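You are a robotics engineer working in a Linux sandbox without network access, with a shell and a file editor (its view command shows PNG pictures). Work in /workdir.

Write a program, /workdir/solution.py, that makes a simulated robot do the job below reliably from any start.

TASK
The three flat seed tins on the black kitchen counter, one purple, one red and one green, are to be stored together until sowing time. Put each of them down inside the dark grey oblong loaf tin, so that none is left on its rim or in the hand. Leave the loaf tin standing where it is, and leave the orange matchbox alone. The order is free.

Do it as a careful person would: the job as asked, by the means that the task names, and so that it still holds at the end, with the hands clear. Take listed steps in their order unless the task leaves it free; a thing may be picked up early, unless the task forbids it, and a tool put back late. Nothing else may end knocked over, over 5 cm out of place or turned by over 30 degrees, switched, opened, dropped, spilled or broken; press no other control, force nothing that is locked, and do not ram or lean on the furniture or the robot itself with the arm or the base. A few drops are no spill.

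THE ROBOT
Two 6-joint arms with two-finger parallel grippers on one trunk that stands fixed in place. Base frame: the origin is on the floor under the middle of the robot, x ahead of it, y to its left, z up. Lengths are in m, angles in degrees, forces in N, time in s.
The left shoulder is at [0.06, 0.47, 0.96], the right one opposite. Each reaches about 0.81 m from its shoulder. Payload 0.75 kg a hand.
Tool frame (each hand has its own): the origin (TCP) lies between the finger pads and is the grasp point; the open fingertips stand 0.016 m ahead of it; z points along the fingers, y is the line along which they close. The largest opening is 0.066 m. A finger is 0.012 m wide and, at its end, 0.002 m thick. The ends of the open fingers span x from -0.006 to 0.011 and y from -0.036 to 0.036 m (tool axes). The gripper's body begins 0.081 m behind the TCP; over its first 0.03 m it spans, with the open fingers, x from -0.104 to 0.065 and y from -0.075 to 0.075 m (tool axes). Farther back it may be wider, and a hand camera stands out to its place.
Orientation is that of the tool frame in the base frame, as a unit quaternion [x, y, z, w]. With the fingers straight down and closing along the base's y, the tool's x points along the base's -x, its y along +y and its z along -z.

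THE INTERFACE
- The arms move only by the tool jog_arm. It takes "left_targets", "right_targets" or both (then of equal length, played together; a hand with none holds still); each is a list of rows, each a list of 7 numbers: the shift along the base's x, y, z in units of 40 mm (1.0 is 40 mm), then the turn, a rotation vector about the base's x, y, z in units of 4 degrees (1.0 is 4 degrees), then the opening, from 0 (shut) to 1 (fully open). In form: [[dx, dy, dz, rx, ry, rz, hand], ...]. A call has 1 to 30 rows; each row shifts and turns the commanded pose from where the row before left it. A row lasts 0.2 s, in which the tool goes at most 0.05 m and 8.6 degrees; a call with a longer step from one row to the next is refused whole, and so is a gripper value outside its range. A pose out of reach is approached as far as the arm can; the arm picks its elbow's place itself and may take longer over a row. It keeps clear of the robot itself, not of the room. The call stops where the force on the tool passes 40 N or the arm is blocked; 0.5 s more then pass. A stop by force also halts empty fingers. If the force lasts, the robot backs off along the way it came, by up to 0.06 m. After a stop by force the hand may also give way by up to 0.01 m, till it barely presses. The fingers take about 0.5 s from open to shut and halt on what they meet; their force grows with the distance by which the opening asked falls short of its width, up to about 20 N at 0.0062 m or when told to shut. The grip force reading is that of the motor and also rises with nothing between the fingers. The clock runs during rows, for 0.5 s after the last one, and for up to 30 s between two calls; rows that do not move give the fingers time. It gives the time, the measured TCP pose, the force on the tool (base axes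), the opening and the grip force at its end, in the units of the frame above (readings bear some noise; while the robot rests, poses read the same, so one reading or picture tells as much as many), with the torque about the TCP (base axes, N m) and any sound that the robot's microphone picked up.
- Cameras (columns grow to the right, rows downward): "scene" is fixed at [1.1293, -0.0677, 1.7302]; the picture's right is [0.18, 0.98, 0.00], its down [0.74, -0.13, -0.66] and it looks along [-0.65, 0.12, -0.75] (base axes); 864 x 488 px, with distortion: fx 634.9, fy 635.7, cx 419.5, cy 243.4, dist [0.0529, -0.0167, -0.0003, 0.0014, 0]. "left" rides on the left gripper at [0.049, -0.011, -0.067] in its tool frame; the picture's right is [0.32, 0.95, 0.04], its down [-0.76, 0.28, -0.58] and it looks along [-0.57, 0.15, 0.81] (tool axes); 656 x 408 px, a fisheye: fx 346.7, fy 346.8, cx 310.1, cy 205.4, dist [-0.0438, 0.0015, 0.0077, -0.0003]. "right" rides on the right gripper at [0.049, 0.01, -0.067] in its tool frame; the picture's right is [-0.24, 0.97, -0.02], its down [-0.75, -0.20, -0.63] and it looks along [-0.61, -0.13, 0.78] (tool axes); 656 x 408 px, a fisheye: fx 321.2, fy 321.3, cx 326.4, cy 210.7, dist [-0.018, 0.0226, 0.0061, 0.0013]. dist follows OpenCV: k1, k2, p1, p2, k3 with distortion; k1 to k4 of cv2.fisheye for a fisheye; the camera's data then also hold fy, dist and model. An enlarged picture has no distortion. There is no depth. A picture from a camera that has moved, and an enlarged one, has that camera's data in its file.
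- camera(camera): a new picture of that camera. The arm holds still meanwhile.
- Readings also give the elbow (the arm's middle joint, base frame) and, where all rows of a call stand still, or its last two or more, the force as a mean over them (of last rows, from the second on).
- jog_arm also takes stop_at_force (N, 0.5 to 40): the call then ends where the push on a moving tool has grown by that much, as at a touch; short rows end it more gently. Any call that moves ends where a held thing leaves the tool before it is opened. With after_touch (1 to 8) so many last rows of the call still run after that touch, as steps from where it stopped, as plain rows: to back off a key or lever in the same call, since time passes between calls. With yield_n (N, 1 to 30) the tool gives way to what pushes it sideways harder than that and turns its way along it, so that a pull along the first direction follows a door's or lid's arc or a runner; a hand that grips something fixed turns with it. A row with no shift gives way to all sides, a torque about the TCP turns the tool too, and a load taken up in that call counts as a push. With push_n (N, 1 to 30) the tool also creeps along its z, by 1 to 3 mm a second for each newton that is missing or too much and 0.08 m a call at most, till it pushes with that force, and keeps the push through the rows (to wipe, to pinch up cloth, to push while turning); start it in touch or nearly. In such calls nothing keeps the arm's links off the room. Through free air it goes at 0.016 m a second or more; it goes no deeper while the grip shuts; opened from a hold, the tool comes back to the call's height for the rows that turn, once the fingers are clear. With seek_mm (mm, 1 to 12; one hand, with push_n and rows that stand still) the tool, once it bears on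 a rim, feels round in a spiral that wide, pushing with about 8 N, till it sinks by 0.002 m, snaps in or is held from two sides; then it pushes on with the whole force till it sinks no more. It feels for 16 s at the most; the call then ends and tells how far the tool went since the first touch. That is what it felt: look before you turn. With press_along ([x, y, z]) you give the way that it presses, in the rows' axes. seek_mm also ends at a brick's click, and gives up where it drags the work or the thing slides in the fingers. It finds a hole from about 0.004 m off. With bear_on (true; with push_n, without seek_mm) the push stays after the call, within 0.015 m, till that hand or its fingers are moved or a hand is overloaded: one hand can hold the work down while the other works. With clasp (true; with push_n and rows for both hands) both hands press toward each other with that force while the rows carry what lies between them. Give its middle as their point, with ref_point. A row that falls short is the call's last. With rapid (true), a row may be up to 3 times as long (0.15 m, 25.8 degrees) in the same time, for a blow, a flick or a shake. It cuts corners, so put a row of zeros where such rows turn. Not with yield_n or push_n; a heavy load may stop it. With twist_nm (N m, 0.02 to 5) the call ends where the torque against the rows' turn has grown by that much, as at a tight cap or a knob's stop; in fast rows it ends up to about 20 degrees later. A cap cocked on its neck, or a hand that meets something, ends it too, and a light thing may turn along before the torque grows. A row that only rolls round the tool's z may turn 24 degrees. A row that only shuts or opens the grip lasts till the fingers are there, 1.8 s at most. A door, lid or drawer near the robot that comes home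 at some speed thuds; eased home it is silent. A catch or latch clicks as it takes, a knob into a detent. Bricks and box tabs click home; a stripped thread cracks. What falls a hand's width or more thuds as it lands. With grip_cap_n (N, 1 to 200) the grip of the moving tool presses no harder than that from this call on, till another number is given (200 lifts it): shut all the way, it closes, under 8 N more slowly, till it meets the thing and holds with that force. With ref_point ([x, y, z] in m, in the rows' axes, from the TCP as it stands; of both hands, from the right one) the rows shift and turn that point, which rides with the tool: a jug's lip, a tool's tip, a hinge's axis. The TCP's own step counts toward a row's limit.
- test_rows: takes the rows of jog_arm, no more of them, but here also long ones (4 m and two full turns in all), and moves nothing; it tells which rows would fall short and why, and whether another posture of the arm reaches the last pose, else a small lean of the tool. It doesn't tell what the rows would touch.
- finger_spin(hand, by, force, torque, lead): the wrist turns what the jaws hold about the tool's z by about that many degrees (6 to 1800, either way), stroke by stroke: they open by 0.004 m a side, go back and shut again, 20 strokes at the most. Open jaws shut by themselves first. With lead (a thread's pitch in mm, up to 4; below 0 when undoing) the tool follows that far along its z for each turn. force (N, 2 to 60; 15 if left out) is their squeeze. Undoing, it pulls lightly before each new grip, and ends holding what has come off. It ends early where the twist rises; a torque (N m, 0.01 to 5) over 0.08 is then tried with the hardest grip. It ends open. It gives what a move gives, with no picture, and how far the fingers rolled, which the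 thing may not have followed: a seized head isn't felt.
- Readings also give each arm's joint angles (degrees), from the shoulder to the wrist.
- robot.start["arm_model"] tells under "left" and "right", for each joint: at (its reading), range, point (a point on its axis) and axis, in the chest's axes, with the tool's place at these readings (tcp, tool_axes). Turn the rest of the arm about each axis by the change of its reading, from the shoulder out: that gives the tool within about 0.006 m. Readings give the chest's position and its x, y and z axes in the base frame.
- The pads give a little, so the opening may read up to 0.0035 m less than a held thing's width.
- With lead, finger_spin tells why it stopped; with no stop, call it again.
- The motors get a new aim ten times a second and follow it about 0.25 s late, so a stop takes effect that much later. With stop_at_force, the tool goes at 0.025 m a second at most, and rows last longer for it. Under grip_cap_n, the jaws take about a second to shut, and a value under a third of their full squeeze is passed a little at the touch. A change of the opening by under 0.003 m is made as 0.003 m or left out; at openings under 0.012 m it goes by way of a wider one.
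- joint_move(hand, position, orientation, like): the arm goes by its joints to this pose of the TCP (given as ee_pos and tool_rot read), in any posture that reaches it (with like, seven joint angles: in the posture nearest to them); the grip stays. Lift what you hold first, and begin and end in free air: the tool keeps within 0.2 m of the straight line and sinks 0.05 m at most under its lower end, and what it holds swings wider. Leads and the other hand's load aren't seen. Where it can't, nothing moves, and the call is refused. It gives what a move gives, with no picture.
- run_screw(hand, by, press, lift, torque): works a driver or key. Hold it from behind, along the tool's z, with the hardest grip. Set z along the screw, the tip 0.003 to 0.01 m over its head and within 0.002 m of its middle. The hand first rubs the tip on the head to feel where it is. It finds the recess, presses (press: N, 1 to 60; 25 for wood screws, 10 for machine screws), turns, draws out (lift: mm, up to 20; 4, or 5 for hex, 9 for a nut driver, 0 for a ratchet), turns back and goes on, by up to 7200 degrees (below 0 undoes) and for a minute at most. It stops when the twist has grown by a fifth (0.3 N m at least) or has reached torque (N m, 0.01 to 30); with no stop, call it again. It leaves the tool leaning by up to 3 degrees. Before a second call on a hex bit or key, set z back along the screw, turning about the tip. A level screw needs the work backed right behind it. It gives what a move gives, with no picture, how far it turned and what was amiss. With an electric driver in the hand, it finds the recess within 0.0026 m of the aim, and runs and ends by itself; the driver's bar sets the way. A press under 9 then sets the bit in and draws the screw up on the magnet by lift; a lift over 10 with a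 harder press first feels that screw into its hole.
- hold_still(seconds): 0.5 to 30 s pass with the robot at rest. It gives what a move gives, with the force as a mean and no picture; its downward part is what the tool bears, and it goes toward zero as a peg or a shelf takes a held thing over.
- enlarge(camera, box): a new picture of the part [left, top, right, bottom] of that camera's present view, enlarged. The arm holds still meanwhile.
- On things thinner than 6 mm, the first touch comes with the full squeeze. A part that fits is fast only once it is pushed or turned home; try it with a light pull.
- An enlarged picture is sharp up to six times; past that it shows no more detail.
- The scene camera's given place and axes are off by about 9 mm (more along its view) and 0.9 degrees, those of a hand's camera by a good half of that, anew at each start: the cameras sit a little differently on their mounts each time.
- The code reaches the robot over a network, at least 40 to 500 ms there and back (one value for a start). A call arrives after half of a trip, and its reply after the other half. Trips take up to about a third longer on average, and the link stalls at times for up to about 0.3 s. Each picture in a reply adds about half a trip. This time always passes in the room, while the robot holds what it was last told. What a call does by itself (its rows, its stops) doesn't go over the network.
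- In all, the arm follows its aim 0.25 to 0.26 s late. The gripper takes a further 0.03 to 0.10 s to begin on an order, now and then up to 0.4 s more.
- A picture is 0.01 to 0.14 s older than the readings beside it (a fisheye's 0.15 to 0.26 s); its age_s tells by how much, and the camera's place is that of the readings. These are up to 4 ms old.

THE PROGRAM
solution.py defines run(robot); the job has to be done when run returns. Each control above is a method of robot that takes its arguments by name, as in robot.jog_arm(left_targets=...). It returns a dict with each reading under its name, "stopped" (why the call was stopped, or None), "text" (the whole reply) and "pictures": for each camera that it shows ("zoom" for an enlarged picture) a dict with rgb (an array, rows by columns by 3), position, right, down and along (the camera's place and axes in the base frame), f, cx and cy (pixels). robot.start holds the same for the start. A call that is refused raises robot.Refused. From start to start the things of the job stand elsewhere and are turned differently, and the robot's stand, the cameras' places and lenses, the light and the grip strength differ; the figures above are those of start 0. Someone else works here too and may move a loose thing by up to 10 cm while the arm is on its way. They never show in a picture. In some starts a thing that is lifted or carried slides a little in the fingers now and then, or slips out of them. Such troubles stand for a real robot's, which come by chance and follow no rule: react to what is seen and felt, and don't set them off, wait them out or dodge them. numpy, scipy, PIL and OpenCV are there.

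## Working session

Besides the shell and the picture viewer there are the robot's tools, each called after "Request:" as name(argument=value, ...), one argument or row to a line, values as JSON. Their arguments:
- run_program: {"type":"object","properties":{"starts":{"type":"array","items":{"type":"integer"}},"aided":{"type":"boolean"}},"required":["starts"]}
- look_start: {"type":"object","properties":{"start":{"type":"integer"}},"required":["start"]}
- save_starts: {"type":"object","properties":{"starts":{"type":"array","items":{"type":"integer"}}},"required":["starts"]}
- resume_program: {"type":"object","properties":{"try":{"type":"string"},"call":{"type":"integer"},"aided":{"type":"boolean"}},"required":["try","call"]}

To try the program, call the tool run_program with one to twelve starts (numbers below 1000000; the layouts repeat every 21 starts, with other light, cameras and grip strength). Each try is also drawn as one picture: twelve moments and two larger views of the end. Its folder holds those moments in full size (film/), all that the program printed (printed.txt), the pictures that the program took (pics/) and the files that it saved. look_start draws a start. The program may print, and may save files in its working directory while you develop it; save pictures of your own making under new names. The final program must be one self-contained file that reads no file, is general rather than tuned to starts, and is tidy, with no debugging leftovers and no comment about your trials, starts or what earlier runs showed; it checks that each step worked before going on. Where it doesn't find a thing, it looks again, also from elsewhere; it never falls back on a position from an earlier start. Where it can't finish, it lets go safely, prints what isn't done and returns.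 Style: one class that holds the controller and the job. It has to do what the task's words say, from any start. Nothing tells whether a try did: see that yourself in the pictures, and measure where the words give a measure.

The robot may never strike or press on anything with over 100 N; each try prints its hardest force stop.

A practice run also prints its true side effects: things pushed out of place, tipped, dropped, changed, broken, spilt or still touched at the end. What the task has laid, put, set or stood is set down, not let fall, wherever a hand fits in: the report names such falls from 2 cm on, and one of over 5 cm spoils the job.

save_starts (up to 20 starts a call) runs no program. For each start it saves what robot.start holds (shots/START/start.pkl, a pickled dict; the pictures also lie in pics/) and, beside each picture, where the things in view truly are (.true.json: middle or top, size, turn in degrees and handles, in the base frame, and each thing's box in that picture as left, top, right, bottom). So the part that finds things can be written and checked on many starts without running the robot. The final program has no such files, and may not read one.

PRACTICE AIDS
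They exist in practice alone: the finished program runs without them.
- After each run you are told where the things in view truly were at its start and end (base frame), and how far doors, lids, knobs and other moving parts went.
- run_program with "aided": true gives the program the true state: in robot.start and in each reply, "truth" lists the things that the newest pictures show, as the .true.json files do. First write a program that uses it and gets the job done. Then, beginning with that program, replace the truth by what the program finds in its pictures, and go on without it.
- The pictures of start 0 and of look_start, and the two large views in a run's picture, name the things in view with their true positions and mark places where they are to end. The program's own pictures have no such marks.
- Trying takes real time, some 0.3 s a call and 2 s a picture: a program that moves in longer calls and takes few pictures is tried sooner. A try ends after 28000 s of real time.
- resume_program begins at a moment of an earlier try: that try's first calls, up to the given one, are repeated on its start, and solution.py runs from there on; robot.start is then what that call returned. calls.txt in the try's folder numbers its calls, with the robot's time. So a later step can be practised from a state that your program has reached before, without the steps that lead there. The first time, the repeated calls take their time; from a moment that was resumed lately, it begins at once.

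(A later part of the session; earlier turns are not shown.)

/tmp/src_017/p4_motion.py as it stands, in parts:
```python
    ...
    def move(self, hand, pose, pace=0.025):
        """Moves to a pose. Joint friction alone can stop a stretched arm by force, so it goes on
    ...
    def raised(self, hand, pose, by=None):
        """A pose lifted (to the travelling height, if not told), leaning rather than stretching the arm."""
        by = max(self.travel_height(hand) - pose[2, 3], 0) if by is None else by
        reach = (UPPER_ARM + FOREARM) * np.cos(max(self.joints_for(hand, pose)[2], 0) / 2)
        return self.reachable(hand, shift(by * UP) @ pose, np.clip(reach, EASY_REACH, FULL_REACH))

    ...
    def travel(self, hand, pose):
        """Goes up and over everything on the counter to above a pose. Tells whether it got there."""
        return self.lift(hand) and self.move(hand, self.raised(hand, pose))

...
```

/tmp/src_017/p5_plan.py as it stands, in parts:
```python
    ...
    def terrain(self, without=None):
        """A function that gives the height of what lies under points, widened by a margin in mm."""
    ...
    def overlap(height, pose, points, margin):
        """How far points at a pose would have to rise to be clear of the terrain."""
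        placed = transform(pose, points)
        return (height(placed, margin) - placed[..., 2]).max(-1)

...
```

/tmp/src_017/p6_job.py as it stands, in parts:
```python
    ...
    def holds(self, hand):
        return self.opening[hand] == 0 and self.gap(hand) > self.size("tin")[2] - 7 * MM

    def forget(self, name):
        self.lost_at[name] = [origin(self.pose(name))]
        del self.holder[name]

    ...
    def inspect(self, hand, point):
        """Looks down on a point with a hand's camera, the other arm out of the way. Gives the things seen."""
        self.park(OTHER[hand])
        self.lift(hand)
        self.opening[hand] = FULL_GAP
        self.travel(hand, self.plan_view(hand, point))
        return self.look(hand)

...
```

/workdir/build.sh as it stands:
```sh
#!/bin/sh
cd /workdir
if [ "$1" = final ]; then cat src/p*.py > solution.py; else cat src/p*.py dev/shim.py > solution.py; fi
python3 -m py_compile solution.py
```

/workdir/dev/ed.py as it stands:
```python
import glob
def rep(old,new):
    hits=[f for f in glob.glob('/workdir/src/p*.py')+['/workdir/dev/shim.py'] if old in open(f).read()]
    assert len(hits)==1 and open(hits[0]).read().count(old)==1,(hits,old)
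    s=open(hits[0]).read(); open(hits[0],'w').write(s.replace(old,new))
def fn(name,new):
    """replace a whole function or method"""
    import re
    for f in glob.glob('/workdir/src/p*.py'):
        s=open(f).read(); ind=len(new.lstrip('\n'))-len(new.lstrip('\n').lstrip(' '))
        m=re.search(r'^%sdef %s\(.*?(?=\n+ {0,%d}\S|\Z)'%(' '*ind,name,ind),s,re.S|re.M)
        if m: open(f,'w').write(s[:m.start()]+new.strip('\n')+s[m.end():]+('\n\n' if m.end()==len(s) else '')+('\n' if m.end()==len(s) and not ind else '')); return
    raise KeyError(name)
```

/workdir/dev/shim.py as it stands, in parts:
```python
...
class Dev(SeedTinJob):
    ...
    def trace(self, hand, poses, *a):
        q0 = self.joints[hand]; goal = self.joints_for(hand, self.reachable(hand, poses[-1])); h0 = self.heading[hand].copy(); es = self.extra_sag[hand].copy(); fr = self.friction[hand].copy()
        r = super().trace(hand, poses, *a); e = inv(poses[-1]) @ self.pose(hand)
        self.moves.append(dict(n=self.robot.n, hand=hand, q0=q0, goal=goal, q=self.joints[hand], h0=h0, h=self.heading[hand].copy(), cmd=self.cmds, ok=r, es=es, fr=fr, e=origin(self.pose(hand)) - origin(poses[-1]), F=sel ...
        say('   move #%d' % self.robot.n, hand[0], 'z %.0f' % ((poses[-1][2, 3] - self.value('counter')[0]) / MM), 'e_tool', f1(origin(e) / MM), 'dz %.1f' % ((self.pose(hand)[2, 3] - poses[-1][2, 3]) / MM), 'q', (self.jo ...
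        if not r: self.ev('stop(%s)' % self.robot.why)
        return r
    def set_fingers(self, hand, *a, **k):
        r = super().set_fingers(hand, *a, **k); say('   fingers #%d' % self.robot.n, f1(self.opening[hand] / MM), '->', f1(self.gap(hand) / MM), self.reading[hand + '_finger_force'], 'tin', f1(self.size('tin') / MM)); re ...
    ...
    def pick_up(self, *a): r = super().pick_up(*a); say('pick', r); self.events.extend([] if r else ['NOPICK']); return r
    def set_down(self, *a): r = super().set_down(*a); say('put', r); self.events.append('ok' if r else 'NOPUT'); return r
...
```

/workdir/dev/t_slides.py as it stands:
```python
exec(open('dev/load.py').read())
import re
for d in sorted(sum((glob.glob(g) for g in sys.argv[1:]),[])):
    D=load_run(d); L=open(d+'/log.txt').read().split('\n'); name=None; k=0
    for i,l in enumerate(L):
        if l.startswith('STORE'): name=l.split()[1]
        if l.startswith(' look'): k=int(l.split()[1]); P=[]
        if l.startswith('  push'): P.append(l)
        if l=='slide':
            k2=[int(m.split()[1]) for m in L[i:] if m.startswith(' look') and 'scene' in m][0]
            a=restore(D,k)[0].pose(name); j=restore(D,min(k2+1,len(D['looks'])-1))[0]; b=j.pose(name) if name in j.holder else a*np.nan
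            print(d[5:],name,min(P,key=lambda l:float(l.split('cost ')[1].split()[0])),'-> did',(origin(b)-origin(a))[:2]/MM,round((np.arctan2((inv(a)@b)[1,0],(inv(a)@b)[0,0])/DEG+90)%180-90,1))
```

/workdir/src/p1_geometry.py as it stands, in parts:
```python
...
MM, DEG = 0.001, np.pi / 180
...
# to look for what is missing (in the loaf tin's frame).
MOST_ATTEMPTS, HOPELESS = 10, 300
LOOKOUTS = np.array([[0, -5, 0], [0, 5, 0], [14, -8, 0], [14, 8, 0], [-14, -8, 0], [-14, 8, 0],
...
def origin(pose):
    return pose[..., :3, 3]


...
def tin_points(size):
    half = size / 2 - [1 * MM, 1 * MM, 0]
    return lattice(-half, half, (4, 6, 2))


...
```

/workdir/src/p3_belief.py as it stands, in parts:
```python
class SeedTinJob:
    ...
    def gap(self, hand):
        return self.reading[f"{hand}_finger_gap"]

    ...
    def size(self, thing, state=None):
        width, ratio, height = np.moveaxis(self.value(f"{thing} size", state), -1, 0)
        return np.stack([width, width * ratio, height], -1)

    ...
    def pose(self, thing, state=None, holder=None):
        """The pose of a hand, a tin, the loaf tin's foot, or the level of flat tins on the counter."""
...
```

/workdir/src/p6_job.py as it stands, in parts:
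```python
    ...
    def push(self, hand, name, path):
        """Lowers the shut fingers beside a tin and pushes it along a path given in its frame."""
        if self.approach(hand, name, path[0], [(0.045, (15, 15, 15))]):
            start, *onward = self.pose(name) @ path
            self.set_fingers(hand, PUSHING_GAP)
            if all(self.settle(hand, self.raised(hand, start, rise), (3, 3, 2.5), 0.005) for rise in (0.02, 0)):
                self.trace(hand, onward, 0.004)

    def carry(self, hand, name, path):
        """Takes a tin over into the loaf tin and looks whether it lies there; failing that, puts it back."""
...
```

View /workdir/pics/a.png

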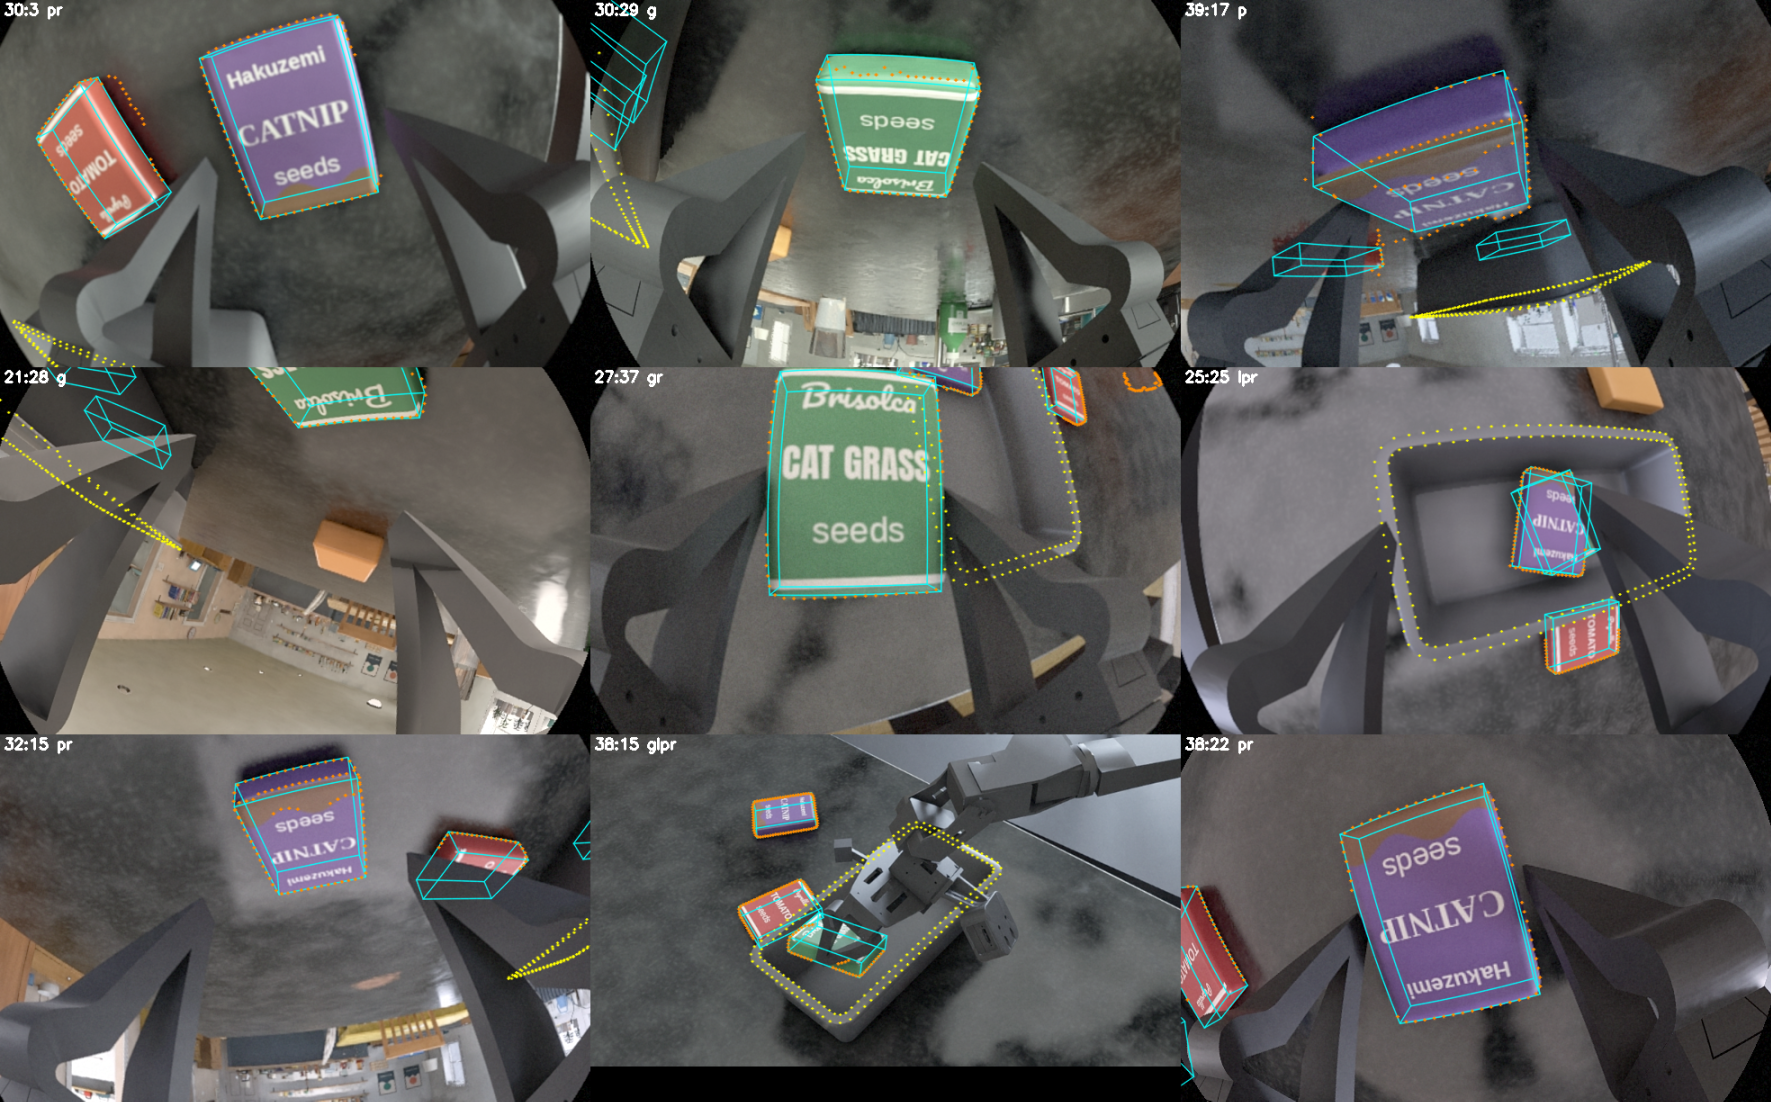

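```bash
cd /workdir && cat > /tmp/e3.py <<'EOF'
exec(open('/workdir/dev/ed.py').read())
rep('''                self.trace(hand, onward, 0.004)
''','''                self.trace(hand, onward, 0.004)
            self.forget(name)
''')
fn('carry','''    def put_back(self, hand, name, home):
        """Empties the hand. A tin that it still holds is first taken back to where it was gripped."""
        if self.holder[name] == hand and self.holds(hand) and self.travel(hand, home):
            tin = home @ inv(self.pose(hand)) @ self.pose(name)
            rise = self.overlap(self.terrain(), tin, tin_points(self.size("tin")), 1)
            self.move(hand, self.raised(hand, home, max(rise, 0)), 0.005)
        if self.opening[hand] == 0:
            self.set_fingers(hand, self.gap(hand) + 8 * MM)

    def carry(self, hand, name, path):
        """Takes a tin over into the loaf tin and looks whether it lies there."""
        home = self.pose(name) @ path[0]
        try:
            stored = self.pick_up(hand, name, path[0]) and self.set_down(hand, name)
        finally:
            self.put_back(hand, name, home)
        if self.holder[name] == hand or stored and name not in self.inspect(hand, origin(self.pose(name))):
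            self.forget(name)
''')
rep('MOST_ATTEMPTS, HOPELESS = 10, 300','MOST_ATTEMPTS, HOPELESS = 15, 300')
EOF
python3 /tmp/e3.py; ./build.sh; python3 dev/t_slides.py 'runs/017*'; grep -n -B3 -A12 "slide" runs/017_start21/log.txt | grep -v "err loaf" | cut -c1-200 | head -80
```

```text
017_start21 green   push left right 3.8 -0.4 -21.1 116.4 -12.0 -37.5 15.8 -0.8 33.9 cost 29 expect -113.7 -19.5 11.5 -> did [-0.9  2.8] 0.2
017_start25 red   push right right 1.7 -0.1 -36.2 63.9 55.5 -31.3 10.2 0.8 -34.4 cost 41 expect 46.8 -23.1 30.5 -> did [ 46.2 -11.8] 14.8
017_start26 red   push right right 1.6 0.7 -11.0 81.7 -67.2 3.9 -22.7 -1.0 32.5 cost 28 expect 44.5 -43.5 43.6 -> did [ 47.4 -34.4] 21.1
017_start27 red   push right right 1.3 0.6 -13.2 64.7 -178.3 16.0 7.7 -0.3 28.0 cost 23 expect 29.6 -39.8 33.9 -> did [ 35.6 -37.4] 18.0
017_start33 red   push right right 1.7 -0.2 -23.8 51.9 99.5 -8.2 13.0 -0.6 18.1 cost 23 expect 43.1 -19.9 17.6 -> did [0.  0.3] 0.1
017_start33 red   push right right 1.4 -0.1 -23.5 51.8 -64.4 7.8 -11.3 -0.8 18.2 cost 23 expect 42.9 -18.9 18.6 -> did [ 0.7 -0.1] 0.1
017_start33 red   push right right 1.2 -0.0 -25.0 49.7 34.7 -12.1 -7.1 -0.0 18.3 cost 23 expect 40.8 -19.2 17.7 -> did [-1.6  2.9] 0.2
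017_start33 red   push right right 1.5 -0.0 -24.9 49.7 -40.1 4.8 -13.6 -0.2 18.5 cost 23 expect 41.7 -20.1 15.3 -> did [ 1.5 -0.2] 0.1
017_start33 red   push right right 1.7 0.0 -24.5 48.9 -131.1 11.0 3.2 -0.9 18.7 cost 23 expect 40.6 -17.7 17.5 -> did [ 0.8 -0.6] 0.1
017_start33 red   push right right 1.2 0.2 -24.3 48.5 165.1 5.7 7.4 -0.8 18.9 cost 23 expect 40.5 -17.6 17.0 -> did [ 0.1 -0.3] 0.1
017_start33 red   push right right 1.0 -0.0 -24.6 47.8 131.4 -6.6 11.7 -1.0 19.0 cost 23 expect 39.7 -17.3 17.0 -> did [ 0.6 -0.1] 0.1
017_start33 red   push right right 1.7 -0.2 -24.5 47.5 -71.6 6.2 -10.9 -0.9 19.1 cost 22 expect 39.5 -17.0 17.0 -> did [ 0.6 -0.2] 0.3
017_start33 red   push right right 1.3 -0.1 -24.9 46.0 115.5 -7.2 9.9 -0.3 19.1 cost 22 expect 38.3 -16.6 16.3 -> did [0.5 0.1] 0.2
017_start33 red   push right right 1.9 -0.4 -25.4 46.1 95.3 -10.3 8.8 -0.3 18.4 cost 23 expect 39.0 -19.0 13.1 -> did [42.2 -6.7] 5.6
017_start38 red   push right right 1.3 0.6 -22.0 38.7 -163.5 15.6 7.5 -0.3 24.4 cost 21 expect 24.5 -9.7 23.5 -> did [26.6 -1.4] 14.0
017_start38 red   push right right 1.7 0.5 -22.9 48.3 -21.9 -16.4 -20.9 -0.6 34.4 cost 21 expect 37.0 -7.4 25.4 -> did [38.7 -0.6] 16.4
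109-  grip right 0.6 -38.0 8.6 -14.3 -11.8 cost 1464 onward [1. 0. 3. 5. 3. 0. 0.]
110-  push right right 1.3 -0.7 33.9 15.0 -20.6 -47.4 -33.8 -0.2 7.0 cost 199 expect 6.3 5.3 -10.4
111-  push left right 3.8 -0.4 -21.1 116.4 -12.0 -37.5 15.8 -0.8 33.9 cost 29 expect -113.7 -19.5 11.5
112:slide
113-   move #65 l z 123 e_tool -2.3 -0.5 -1.7 dz 2.8 q [-32  44  44  -6  51 -12] F -9.6 5.3 -0.8 gap 66.0 
114-   move #66 l z 68 e_tool 0.8 0.7 -0.1 dz -0.6 q [-32  45  54  -7  41 -11] F 1.4 -1.7 6.9 gap 66.0 
115- look 28 #67 left  ['green'] g/28/0.99/5 L/0/0.0/0 t0.1
117-   fingers #68 4.0 -> 3.9 0.1 tin 55.3 75.4 18.1
118-   move #69 l z 43 e_tool 0.9 -0.2 -0.1 dz -0.4 q [-29  54  44 -11  43  -9] F -23.7 11.5 -2.8 gap 3.9 
119-   move #70 l z 23 e_tool -0.5 -0.1 -1.9 dz 1.8 q [-29  54  46 -12  39  -8] F 5.0 -3.8 5.7 gap 3.9 
120-   move #72 l z 23 e_tool -2.5 0.3 -0.1 dz 1.5 q [-39  35  79   0  24 -26] F 16.0 -10.4 -0.5 gap 3.9 
121-   move #73 l z 123 e_tool 4.2 0.9 3.1 dz -5.1 q [-39  30  68  -2  41 -24] F 2.0 -1.4 -8.0 gap 3.9 
122- look 29 #74 scene  ['loaf', 'purple'] L/68/0.99/0 p/44/0.78/0 p/37/0.92/0 t0.2
124-STORE green
```

Request:
run_program(
  starts=[22,23,24,28,29,31,35,36,37,40,41,54],
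  aided=true,
)

```text
start 22: the program ran to its end; ended at 149 s after 91 calls; force stops 0; side effects: none; picture: runs/018_start22/film.png
truly, at the start (base frame, m): seed tin middle [0.478, -0.467, 0.928], turned -36.0 degrees; loaf tin top [0.549, -0.286, 0.924], turned 174.0 degrees; seed tin middle [0.591, -0.437, 0.928], turned -166.0 degrees; seed tin middle [0.558, -0.139, 0.928], turned -85.0 degrees; loaf tin middle [0.549, -0.286, 0.957], turned 174.0 degrees
truly, at the end (base frame, m): seed tin middle [0.609, -0.289, 0.933], turned -20.0 degrees; loaf tin top [0.549, -0.286, 0.924], turned 174.0 degrees; seed tin middle [0.489, -0.275, 0.933], turned 173.0 degrees; seed tin middle [0.558, -0.283, 0.943], turned -20.0 degrees; loaf tin middle [0.549, -0.286, 0.957], turned 174.0 degrees
truly, parts that move: peninsula second drawer slides from 0 (shut) to 410 (open) mm: 30.7 at the start, 30.7 to 30.7 on the way, 30.7 at the end
Done: all three seed tins lie inside the loaf tin.
P ok R ok G ok | calls 91 looks 40 clock 149.2 cpu 19

start 23: the program ran to its end; ended at 184 s after 107 calls; force stops 0; side effects: none; picture: runs/018_start23/film.png
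truly, at the start (base frame, m): seed tin middle [0.361, -0.132, 0.923], turned 48.0 degrees; loaf tin top [0.463, 0.005, 0.919], turned -174.0 degrees; seed tin middle [0.526, -0.106, 0.923], turned -170.0 degrees; seed tin middle [0.376, 0.125, 0.923], turned 3.0 degrees; loaf tin middle [0.463, 0.005, 0.95], turned -174.0 degrees; matchbox middle [0.596, 0.17, 0.928], turned 96.0 degrees
truly, at the end (base frame, m): seed tin middle [0.523, 0.009, 0.927], turned -1.0 degrees; loaf tin top [0.463, 0.005, 0.919], turned -174.0 degrees; seed tin middle [0.408, 0.003, 0.945], turned -169.0 degrees; seed tin middle [0.411, 0.005, 0.927], turned 6.0 degrees; mug middle [0.599, 0.617, 0.958], turned 136.0 degrees
truly, parts that move: peninsula second drawer slides from 0 (shut) to 410 (open) mm: 0 at the start, 0 to 0 on the way, 0 at the end
Done: all three seed tins lie inside the loaf tin.
P ok G stop(stopped in row 8 (left hand): the held thing left the tool; the commanded pose is now the ) NOPICK G ok R ok | calls 107 looks 45 clock 183.8 cpu 24

start 24: the program ran to its end; ended at 164 s after 99 calls; force stops 4, the hardest at 40 N; side effects: none; picture: runs/018_start24/film.png
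truly, at the start (base frame, m): seed tin middle [0.517, -0.314, 0.911], turned 103.0 degrees; loaf tin top [0.577, -0.063, 0.906], turned -177.0 degrees; seed tin middle [0.632, -0.205, 0.911], turned 138.0 degrees; seed tin middle [0.55, 0.083, 0.911], turned -160.0 degrees; loaf tin middle [0.577, -0.063, 0.937], turned -177.0 degrees; mug middle [0.652, 0.449, 0.945], turned 142.0 degrees
truly, at the end (base frame, m): seed tin middle [0.639, -0.06, 0.915], turned 171.0 degrees; loaf tin top [0.577, -0.063, 0.906], turned -177.0 degrees; seed tin middle [0.526, -0.06, 0.915], turned -177.0 degrees; seed tin middle [0.544, -0.063, 0.933], turned -162.0 degrees; mug middle [0.652, 0.449, 0.945], turned 142.0 degrees
truly, parts that move: peninsula top drawer slides from 0 (shut) to 410 (open) mm: 79 at the start, 79 to 79 on the way, 79 at the end
Done: all three seed tins lie inside the loaf tin.
P ok stop(force) R ok G ok stop(force) stop(force) stop(force) | calls 99 looks 40 clock 163.8 cpu 21

start 28: the program ran to its end; ended at 194 s after 119 calls; force stops 0; side effects: none; picture: runs/018_start28/film.png
truly, at the start (base frame, m): seed tin middle [0.311, -0.259, 0.928], turned 43.0 degrees; loaf tin top [0.487, -0.096, 0.923], turned -171.0 degrees; seed tin middle [0.54, -0.281, 0.928], turned 142.0 degrees; seed tin middle [0.435, 0.127, 0.928], turned -135.0 degrees; loaf tin middle [0.487, -0.096, 0.955], turned -171.0 degrees
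truly, at the end (base frame, m): seed tin middle [0.537, -0.085, 0.932], turned -175.0 degrees; loaf tin top [0.486, -0.096, 0.923], turned -171.0 degrees; seed tin middle [0.434, -0.101, 0.932], turned -171.0 degrees; seed tin middle [0.453, -0.097, 0.949], turned -161.0 degrees
truly, parts that move: peninsula second drawer slides from 0 (shut) to 410 (open) mm: 68.7 at the start, 68.7 to 68.7 on the way, 68.7 at the end
Done: all three seed tins lie inside the loaf tin.
P stop(stopped in row 9 (right hand): the held thing left the tool; the commanded pose is now the) NOPUT P ok R ok G ok | calls 119 looks 53 clock 193.7 cpu 27

start 29: the program ran to its end; ended at 227 s after 112 calls; force stops 0; side effects: none; picture: runs/018_start29/film.png
truly, at the start (base frame, m): seed tin middle [0.385, -0.336, 0.928], turned 6.0 degrees; loaf tin top [0.528, -0.149, 0.923], turned -180.0 degrees; seed tin middle [0.604, -0.293, 0.928], turned 146.0 degrees; seed tin middle [0.549, -0.007, 0.928], turned 105.0 degrees; loaf tin middle [0.528, -0.149, 0.952], turned -180.0 degrees; mug middle [0.625, 0.604, 0.963], turned 130.0 degrees
truly, at the end (base frame, m): seed tin middle [0.575, -0.145, 0.932], turned 0.0 degrees; loaf tin top [0.528, -0.149, 0.923], turned -180.0 degrees; seed tin middle [0.465, -0.153, 0.932], turned -177.0 degrees; seed tin middle [0.592, -0.143, 0.951], turned 164.0 degrees; mug middle [0.625, 0.604, 0.963], turned 130.0 degrees
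Done: all three seed tins lie inside the loaf tin.
P stop(stopped in row 9 (right hand): the held thing left the tool; the commanded pose is now the) NOPICK P ok R ok G ok | calls 112 looks 47 clock 226.6 cpu 30

start 31: the program ran to its end; ended at 143 s after 90 calls; force stops 0; side effects: none; picture: runs/018_start31/film.png
truly, at the start (base frame, m): seed tin middle [0.396, -0.142, 0.927], turned 156.0 degrees; loaf tin top [0.541, 0.007, 0.921], turned 176.0 degrees; seed tin middle [0.576, -0.151, 0.927], turned -179.0 degrees; seed tin middle [0.484, 0.151, 0.927], turned 16.0 degrees; loaf tin middle [0.541, 0.007, 0.951], turned 176.0 degrees
truly, at the end (base frame, m): seed tin middle [0.485, 0.017, 0.931], turned 175.0 degrees; loaf tin top [0.541, 0.007, 0.921], turned 176.0 degrees; seed tin middle [0.487, 0.02, 0.949], turned 175.0 degrees; seed tin middle [0.598, 0.002, 0.931], turned 8.0 degrees
Done: all three seed tins lie inside the loaf tin.
G ok P ok R ok | calls 90 looks 41 clock 142.7 cpu 20

start 35: the program ran to its end; ended at 180 s after 90 calls; force stops 0; side effects: none; picture: runs/018_start35/film.png
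truly, at the start (base frame, m): seed tin middle [0.435, -0.164, 0.921], turned -85.0 degrees; loaf tin top [0.5, 0.022, 0.916], turned 5.0 degrees; seed tin middle [0.599, -0.105, 0.921], turned 89.0 degrees; seed tin middle [0.474, 0.198, 0.921], turned 55.0 degrees; loaf tin middle [0.5, 0.022, 0.948], turned 5.0 degrees
truly, at the end (base frame, m): seed tin middle [0.454, 0.012, 0.925], turned 3.0 degrees; loaf tin top [0.498, 0.021, 0.916], turned 5.0 degrees; seed tin middle [0.448, 0.025, 0.944], turned 178.0 degrees; seed tin middle [0.558, 0.026, 0.925], turned 16.0 degrees; mug middle [0.66, 0.451, 0.956], turned 113.0 degrees
Done: all three seed tins lie inside the loaf tin.
G ok P ok R ok | calls 90 looks 40 clock 179.5 cpu 20

start 36: the program ran to its end; ended at 308 s after 171 calls; force stops 0; side effects: none; picture: runs/018_start36/film.png
truly, at the start (base frame, m): seed tin middle [0.498, 0.123, 0.929], turned 180.0 degrees; loaf tin top [0.571, 0.375, 0.923], turned -3.0 degrees; seed tin middle [0.661, 0.234, 0.929], turned -107.0 degrees; seed tin middle [0.574, 0.502, 0.929], turned 43.0 degrees; loaf tin middle [0.571, 0.375, 0.956], turned -3.0 degrees
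truly, at the end (base frame, m): seed tin middle [0.631, 0.373, 0.933], turned -18.0 degrees; loaf tin top [0.571, 0.375, 0.923], turned -3.0 degrees; seed tin middle [0.527, 0.383, 0.933], turned -2.0 degrees; seed tin middle [0.505, 0.378, 0.953], turned 178.0 degrees; loaf tin middle [0.571, 0.375, 0.956], turned -3.0 degrees
truly, parts that move: soap dispenser pump slides from 0 (shut) to 13 (open) mm: -0 at the start, -0 to -0 on the way, -0 at the end
Done: all three seed tins lie inside the loaf tin.
P refound purple 17 @1 ok R NOPUT R ok G stop(stopped in row 12 (left hand): the held thing left the tool; the commanded pose is now the) NOPICK G ok | calls 171 looks 75 clock 308.2 cpu 39

start 37: the program ran to its end; ended at 200 s after 117 calls; force stops 7, the hardest at 40 N; side effects: none; picture: runs/018_start37/film.png
truly, at the start (base frame, m): seed tin middle [0.345, -0.377, 0.909], turned -120.0 degrees; loaf tin top [0.551, -0.246, 0.904], turned -16.0 degrees; seed tin middle [0.567, -0.411, 0.909], turned -21.0 degrees; seed tin middle [0.534, -0.048, 0.909], turned 71.0 degrees; loaf tin middle [0.551, -0.246, 0.935], turned -16.0 degrees
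truly, at the end (base frame, m): seed tin middle [0.597, -0.26, 0.913], turned -16.0 degrees; loaf tin top [0.551, -0.246, 0.904], turned -16.0 degrees; seed tin middle [0.503, -0.231, 0.913], turned -16.0 degrees; seed tin middle [0.575, -0.253, 0.932], turned 156.0 degrees; loaf tin middle [0.551, -0.246, 0.935], turned -16.0 degrees
truly, parts that move: peninsula second drawer slides from 0 (shut) to 410 (open) mm: 0 at the start, 0 to 0 on the way, 0 at the end
Done: all three seed tins lie inside the loaf tin.
P ok R ok G stop(force) NOPICK G stop(force) stop(force) stop(force) stop(force) stop(force) stop(force) ok | calls 117 looks 44 clock 199.9 cpu 24

start 40: the program ran to its end; ended at 294 s after 175 calls; force stops 4, the hardest at 40 N; side effects: none; picture: runs/018_start40/film.png
truly, at the start (base frame, m): seed tin middle [0.365, -0.327, 0.924], turned 100.0 degrees; loaf tin top [0.475, -0.1, 0.918], turned -170.0 degrees; seed tin middle [0.531, -0.267, 0.924], turned 174.0 degrees; seed tin middle [0.436, 0.079, 0.924], turned -97.0 degrees; loaf tin middle [0.475, -0.1, 0.948], turned -170.0 degrees; mug middle [0.667, 0.526, 0.958], turned 128.0 degrees
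truly, at the end (base frame, m): seed tin middle [0.529, -0.091, 0.928], turned 6.0 degrees; loaf tin top [0.474, -0.1, 0.918], turned -170.0 degrees; seed tin middle [0.422, -0.11, 0.928], turned 10.0 degrees; seed tin middle [0.431, -0.114, 0.947], turned -175.0 degrees; mug middle [0.667, 0.526, 0.958], turned 128.0 degrees
Done: all three seed tins lie inside the loaf tin.
P refound purple 24 @1 ok R ok G stop(force) stop(force) NOPUT G stop(force) stop(force) refound green 14 @69 ok | calls 175 looks 78 clock 293.6 cpu 35

start 41: the program ran to its end; ended at 135 s after 91 calls; force stops 0; side effects: none; picture: runs/018_start41/film.png
truly, at the start (base frame, m): seed tin middle [0.412, -0.388, 0.917], turned 28.0 degrees; loaf tin top [0.544, -0.241, 0.911], turned 174.0 degrees; seed tin middle [0.635, -0.393, 0.917], turned 124.0 degrees; seed tin middle [0.559, -0.094, 0.917], turned 15.0 degrees; loaf tin middle [0.544, -0.241, 0.943], turned 174.0 degrees
truly, at the end (base frame, m): seed tin middle [0.599, -0.246, 0.921], turned 173.0 degrees; loaf tin top [0.544, -0.241, 0.911], turned 174.0 degrees; seed tin middle [0.501, -0.236, 0.921], turned 174.0 degrees; seed tin middle [0.596, -0.242, 0.94], turned -4.0 degrees; loaf tin middle [0.544, -0.241, 0.943], turned 174.0 degrees
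truly, parts that move: peninsula second drawer slides from 0 (shut) to 410 (open) mm: 0 at the start, 0 to 0 on the way, 0 at the end
Done: all three seed tins lie inside the loaf tin.
SEARCH green P ok R ok G ok | calls 91 looks 43 clock 134.9 cpu 22

start 54: the program ran to its end; ended at 229 s after 126 calls; force stops 1, the hardest at 40 N; side effects: none; picture: runs/018_start54/film.png
truly, at the start (base frame, m): seed tin middle [0.396, -0.284, 0.918], turned -172.0 degrees; loaf tin top [0.515, -0.041, 0.913], turned -180.0 degrees; seed tin middle [0.558, -0.157, 0.918], turned -103.0 degrees; seed tin middle [0.493, 0.082, 0.918], turned 159.0 degrees; loaf tin middle [0.515, -0.041, 0.945], turned -180.0 degrees; mug middle [0.566, 0.654, 0.953], turned 141.0 degrees
truly, at the end (base frame, m): seed tin middle [0.566, -0.034, 0.922], turned -4.0 degrees; loaf tin top [0.515, -0.041, 0.913], turned -180.0 degrees; seed tin middle [0.454, -0.037, 0.922], turned 3.0 degrees; seed tin middle [0.453, -0.042, 0.94], turned -178.0 degrees; mug middle [0.566, 0.654, 0.953], turned 141.0 degrees
truly, parts that move: peninsula second drawer slides from 0 (shut) to 410 (open) mm: 43.2 at the start, 43.2 to 43.2 on the way, 43.2 at the end
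Done: all three seed tins lie inside the loaf tin.
P NOPICK P stop(force) ok R slide R ok G ok | calls 126 looks 51 clock 228.7 cpu 34
```

```bash
cd /workdir && awk '/STORE red/{c++} c==1' runs/018_start36/log.txt | sed -n '/pick True/,/put False/p' | sed 's/err loaf.*| r/   r/; s/| tin.*//' | cut -c1-170 | head -90
```

```text
pick True
 look 18 #45 left  ['purple', 'red'] r/51/35/5 r/53/48/4 r/51/32/2 r/53/43/2 p/20/16/4 p/20/13/1 L/28/0.43/4 t0.2
         r -1.0 0.7 -1.9 tilt 13 13 
 look 19 #46 scene zoom ['green', 'loaf', 'purple', 'red'] L/72/0.99/4 r/51/49/3 r/51/49/3 p/49/46/0 p/47/45/0 p/49/32/0 p/47/32/0 g/69/69/0 g/69/69/0 t0.2
         r -1.6 1.9 -2.4 tilt 13 13 | g 2.1 -2.0 -0.7 tilt 0 0 
  put -3.2 53.7 178.4 -23.6 1.0 cost -1 tin z 14 held 4.3 -0.2 12.9 pitch -23
   move #47 l z 146 e_tool 2.3 1.1 -0.3 dz -0.6 q [ -2  35  47 -23 101  93] F 24.6 -1.1 5.5 gap 57.6 
 look 20 #48 left  ['loaf', 'purple', 'red'] r/53/51/1 r/52/50/1 r/53/44/0 r/52/43/0 p/63/51/1 p/59/54/2 p/63/37/0 p/59/39/0 L/46/0.96/0 t0.2
         r 3.3 0.2 -2.0 tilt 1 1 
 look 21 #49 scene zoom ['green', 'loaf', 'purple', 'red'] L/71/0.99/0 r/30/25/3 r/29/27/2 p/50/44/0 p/47/44/0 p/50/31/0 p/47/31/0 g/70/70/0 g/69/69/0 t0.3
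         r 2.1 -0.7 -2.2 tilt 1 1 | g 1.9 -1.8 -0.6 tilt 0 0 
  put -3.2 53.8 178.4 -23.4 1.1 cost -1 tin z 14 held 4.2 -0.4 12.9 pitch -23
   move #50 l z 77 e_tool 3.9 0.9 1.9 dz -3.3 q [ -1  36  60 -24  90  99] F 4.0 0.3 7.2 gap 57.6 
   move #51 l z 77 e_tool 0.3 0.7 -1.9 dz 1.6 q [ -1  35  61 -24  89  99] F 23.5 0.3 3.2 gap 57.6 
 look 22 #52 left  ['loaf', 'purple', 'red'] r/51/35/0 r/52/51/0 r/51/30/0 r/52/43/0 p/51/40/0 p/39/35/0 p/51/28/0 p/39/25/0 L/26/1.0/1 t0.2
         r 2.2 0.7 -2.4 tilt 1 0 
 look 23 #53 scene zoom ['green', 'loaf', 'purple', 'red'] L/68/1.0/0 p/49/46/0 p/47/46/0 p/49/32/0 p/47/32/0 r/27/27/1 r/32/32/1 g/69/69/0 g/69/69/0 t0.3
         r 2.0 0.1 -2.6 tilt 1 0 | g 1.8 -1.8 -0.6 tilt 0 0 
  put -2.5 53.3 178.6 -23.4 1.3 cost -1 tin z 14 held 4.1 -0.4 12.9 pitch -23
   move #54 l z 42 e_tool 0.8 -0.1 3.3 dz -3.3 q [ -1  36  66 -24  83 101] F 4.8 1.6 6.7 gap 57.6 
 look 24 #55 left  ['red'] r/32/0/0 r/32/20/5 L/0/0.0/0 t0.1
         r 0.6 -8.7 8.7 tilt 1 24 
  put -8.2 47.4 -179.8 -23.7 1.7 cost 10 tin z 28 held -8.2 -0.6 7.4 pitch -47
   move #56 l z 146 e_tool -1.2 2.0 -0.6 dz 1.1 q [ -1  36  46 -25 102  93] F -23.5 1.0 -10.6 gap 57.4 
   move #57 l z 146 e_tool 2.0 -0.1 2.4 dz -3.0 q [ -1  36  46 -24 101  92] F 0.4 0.8 5.1 gap 57.4 
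 look 25 #58 left  ['loaf', 'purple', 'red'] r/54/0/2 r/28/19/0 r/54/35/5 r/28/19/0 p/53/42/2 p/49/46/2 p/53/30/0 p/49/33/0 L/46/0.98/0 t0.3
         r 1.6 -1.6 -1.7 tilt 1 1 
 look 26 #59 scene zoom ['green', 'loaf', 'purple', 'red'] L/71/1.0/0 r/36/35/0 r/33/32/0 p/49/46/0 p/48/46/0 p/49/32/0 p/48/32/0 g/69/69/0 g/69/69/0 t0.3
         r 1.7 -1.5 -1.7 tilt 1 1 | g 1.7 -1.8 -0.6 tilt 0 0 
  put 3.9 57.0 3.8 -23.4 2.0 cost -1 tin z 14 held 4.5 -0.2 12.5 pitch -23
   move #61 l z 146 e_tool 2.8 0.3 1.1 dz -2.1 q [ -20   40   39   22  110 -102] F 8.4 -2.8 8.2 gap 56.6 
 look 27 #62 left  ['purple', 'red'] r/52/37/3 r/52/37/3 r/52/44/1 r/52/44/1 p/27/26/1 p/24/24/1 p/27/18/0 p/24/17/0 L/33/0.42/3 t0.2
         r 2.4 0.2 -1.9 tilt 2 2 
 look 28 #63 scene zoom ['green', 'loaf', 'purple'] L/73/1.0/0 p/50/45/0 p/48/45/0 p/50/32/0 p/48/31/0 g/69/69/0 g/69/69/0 t0.2
      err loaf 16.1 1.8 2.5 -0.7 size -6.9 -2.4 -3.2 | p 0.8 -0.1 0.1 tilt 0 0 | g 1.6 -1.8 -0.6 tilt 0 0 
  put 3.9 57.0 3.8 -23.4 1.9 cost -1 tin z 14 held 3.3 -0.3 13.6 pitch -23
   move #64 l z 78 e_tool 1.1 0.0 -1.4 dz 0.8 q [ -20   42   49   21  103 -107] F 1.7 -0.1 5.7 gap 56.6 
 look 29 #65 left  ['loaf', 'purple', 'red'] r/53/53/0 r/53/53/0 r/53/45/0 r/53/45/0 p/45/40/1 p/39/33/1 p/45/28/0 p/39/23/0 L/27/1.0/2 t0.2
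         r 2.0 -1.3 -0.8 tilt 1 1 
 look 30 #66 scene zoom ['green', 'loaf', 'purple'] L/57/1.0/0 p/49/45/0 p/48/45/0 p/49/32/0 p/48/32/0 g/69/69/0 g/69/69/0 t0.2
      err loaf 16.2 2.1 3.1 -0.6 size -6.9 -2.4 -3.2 | p 0.6 -0.2 0.0 tilt 0 0 | g 1.6 -1.8 -0.6 tilt 0 0 
  put 3.9 57.0 3.7 -23.5 1.8 cost -1 tin z 14 held 3.2 -0.3 13.7 pitch -23
   move #67 l z 43 e_tool 0.8 -0.1 -1.5 dz 1.1 q [ -20   42   55   21   97 -108] F 3.9 -1.2 5.8 gap 56.6 
 look 31 #68 left  ['red'] r/44/0/0 r/27/27/0 r/44/30/2 r/27/23/0 L/0/0.0/0 t0.2
         r 2.3 8.3 0.6 tilt 2 10 
  put -7.3 54.4 180.0 -22.5 0.2 cost 3 tin z 21 held -6.1 -0.6 16.5 pitch -33
   move #69 l z 146 e_tool 2.5 -0.9 2.2 dz -3.0 q [ -21   41   39   23  110 -102] F -20.4 8.5 -12.1 gap 56.6 
   move #71 l z 146 e_tool 0.6 -1.5 -2.9 dz 2.5 q [ -1  35  46 -23 103  92] F 26.5 -0.8 8.9 gap 56.4 
 look 32 #72 left  ['loaf', 'purple', 'red'] r/57/0/2 r/46/0/2 r/57/46/2 r/46/33/0 p/59/43/1 p/53/46/1 p/59/31/0 p/53/33/0 L/48/0.85/0 t0.3
         r 2.3 0.4 -2.6 tilt 2 2 
 look 33 #73 scene zoom ['green', 'loaf', 'purple', 'red'] L/73/0.99/0 r/32/28/3 r/29/27/3 p/49/44/0 p/49/44/0 p/49/31/0 p/49/31/0 g/70/70/0 g/69/69/0 t0.3
         r 1.5 -0.9 -2.8 tilt 2 2 | g 1.6 -1.7 -0.6 tilt 0 0 
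  put -5.7 53.5 -180.0 -23.9 0.1 cost -1 tin z 14 held 2.7 -0.2 15.5 pitch -24
   move #74 l z 146 e_tool 0.9 1.5 -1.5 dz 1.0 q [ -1  36  45 -24 103  92] F -22.9 0.0 -10.9 gap 56.4 
 look 34 #75 left  ['loaf', 'purple', 'red'] r/53/52/0 r/53/51/0 r/53/45/0 r/53/44/0 p/65/44/5 p/59/45/3 p/65/33/0 p/59/33/0 L/47/0.98/2 t0.2
         r 0.6 -0.1 -2.4 tilt 0 0 
 look 35 #76 scene zoom ['green', 'loaf', 'purple', 'red'] L/71/0.99/0 r/36/34/2 r/34/33/1 p/48/44/0 p/48/44/0 p/48/31/0 p/48/31/0 g/69/69/0 g/69/69/0 t0.3
         r 0.8 -0.9 -2.7 tilt 0 0 | g 1.5 -1.6 -0.5 tilt 0 0 
  put -5.7 53.3 -180.0 -23.8 0.1 cost -1 tin z 14 held 2.6 -0.1 15.6 pitch -24
   move #77 l z 79 e_tool -0.2 0.4 -0.3 dz 0.4 q [ -1  36  59 -25  91  97] F 4.4 0.0 7.2 gap 56.4 
 look 36 #78 left  ['loaf', 'purple', 'red'] r/54/40/0 r/53/53/0 r/54/34/0 r/53/45/0 p/52/40/1 p/47/43/2 p/52/29/0 p/47/31/0 L/25/1.0/1 t0.2
         r 1.9 -0.2 -2.0 tilt 1 0 
 look 37 #79 scene zoom ['green', 'loaf', 'purple', 'red'] L/68/1.0/0 p/49/47/0 p/49/48/0 p/49/33/0 p/49/33/0 r/30/30/0 r/30/30/0 g/70/70/0 g/69/69/0 t0.3
         r 2.0 -0.4 -2.2 tilt 1 0 | g 1.6 -1.7 -0.5 tilt 0 0 
  put -5.0 53.5 -180.5 -23.9 0.2 cost -1 tin z 14 held 2.6 -0.1 15.6 pitch -24
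   move #80 l z 44 e_tool -0.5 -0.4 -0.1 dz 0.2 q [ -1  36  65 -25  85 100] F 4.1 -0.5 5.8 gap 56.4 
 look 38 #81 left  ['red'] r/43/0/0 r/24/24/0 r/43/29/3 r/24/20/0 L/0/0.0/0 t0.2
         r 1.0 -8.8 2.5 tilt 1 13 
  put -7.9 50.3 -179.6 -22.9 -0.1 cost 4 tin z 23 held -7.1 -0.4 16.3 pitch -37
   move #82 l z 146 e_tool 0.4 -0.2 3.0 dz -2.9 q [ -1  36  46 -25 103  92] F -18.8 0.3 -10.5 gap 56.4 
   move #83 l z 146 e_tool 0.5 0.8 -2.7 dz 2.3 q [ -1  37  43 -24 104  91] F -13.9 -0.1 -6.1 gap 56.4 
 look 39 #84 left  ['loaf', 'purple', 'red'] r/59/0/0 r/43/0/1 r/59/41/3 r/43/28/0 p/53/35/1 p/49/43/1 p/53/25/0 p/49/31/0 L/49/0.92/0 t0.3
         r 0.9 -0.9 -2.3 tilt 1 1 
 look 40 #85 scene zoom ['green', 'loaf', 'purple', 'red'] L/72/0.99/0 r/32/29/0 r/30/30/0 p/49/45/0 p/48/46/0 p/49/32/0 p/48/32/0 g/69/69/0 g/69/69/0 t0.3
         r 0.7 -0.9 -2.3 tilt 2 1 | g 1.6 -1.6 -0.5 tilt 0 0 
  put 5.4 53.6 1.9 -24.1 0.4 cost -1 tin z 14 held 2.9 -0.2 15.2 pitch -24
   move #87 l z 146 e_tool -0.1 0.1 -2.6 dz 2.5 q [ -21   40   39   24  110 -100] F 23.8 -9.7 7.4 gap 56.4 
 look 41 #88 left  ['purple', 'red'] r/51/31/3 r/54/33/3 r/51/43/0 r/54/35/0 p/26/26/0 p/23/23/0 p/26/18/0 p/23/16/0 L/35/0.51/3 t0.2
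         r 1.6 0.2 -2.4 tilt 4 4 
 look 42 #89 scene zoom ['green', 'loaf', 'purple', 'red'] L/74/1.0/0 r/28/28/0 r/27/27/0 p/50/46/0 p/48/46/0 p/50/32/0 p/48/33/0 g/69/69/0 g/69/69/0 t0.2
         r 1.4 -0.3 -2.2 tilt 4 4 | g 1.6 -1.6 -0.5 tilt 0 0 
  put 5.3 53.7 1.9 -24.4 0.2 cost -0 tin z 16 held 4.2 -0.1 17.8 pitch -27
   move #90 l z 84 e_tool -0.9 0.8 -1.1 dz 1.3 q [ -20   41   50   23  101 -105] F 4.7 -2.4 6.5 gap 56.4 
put False
```

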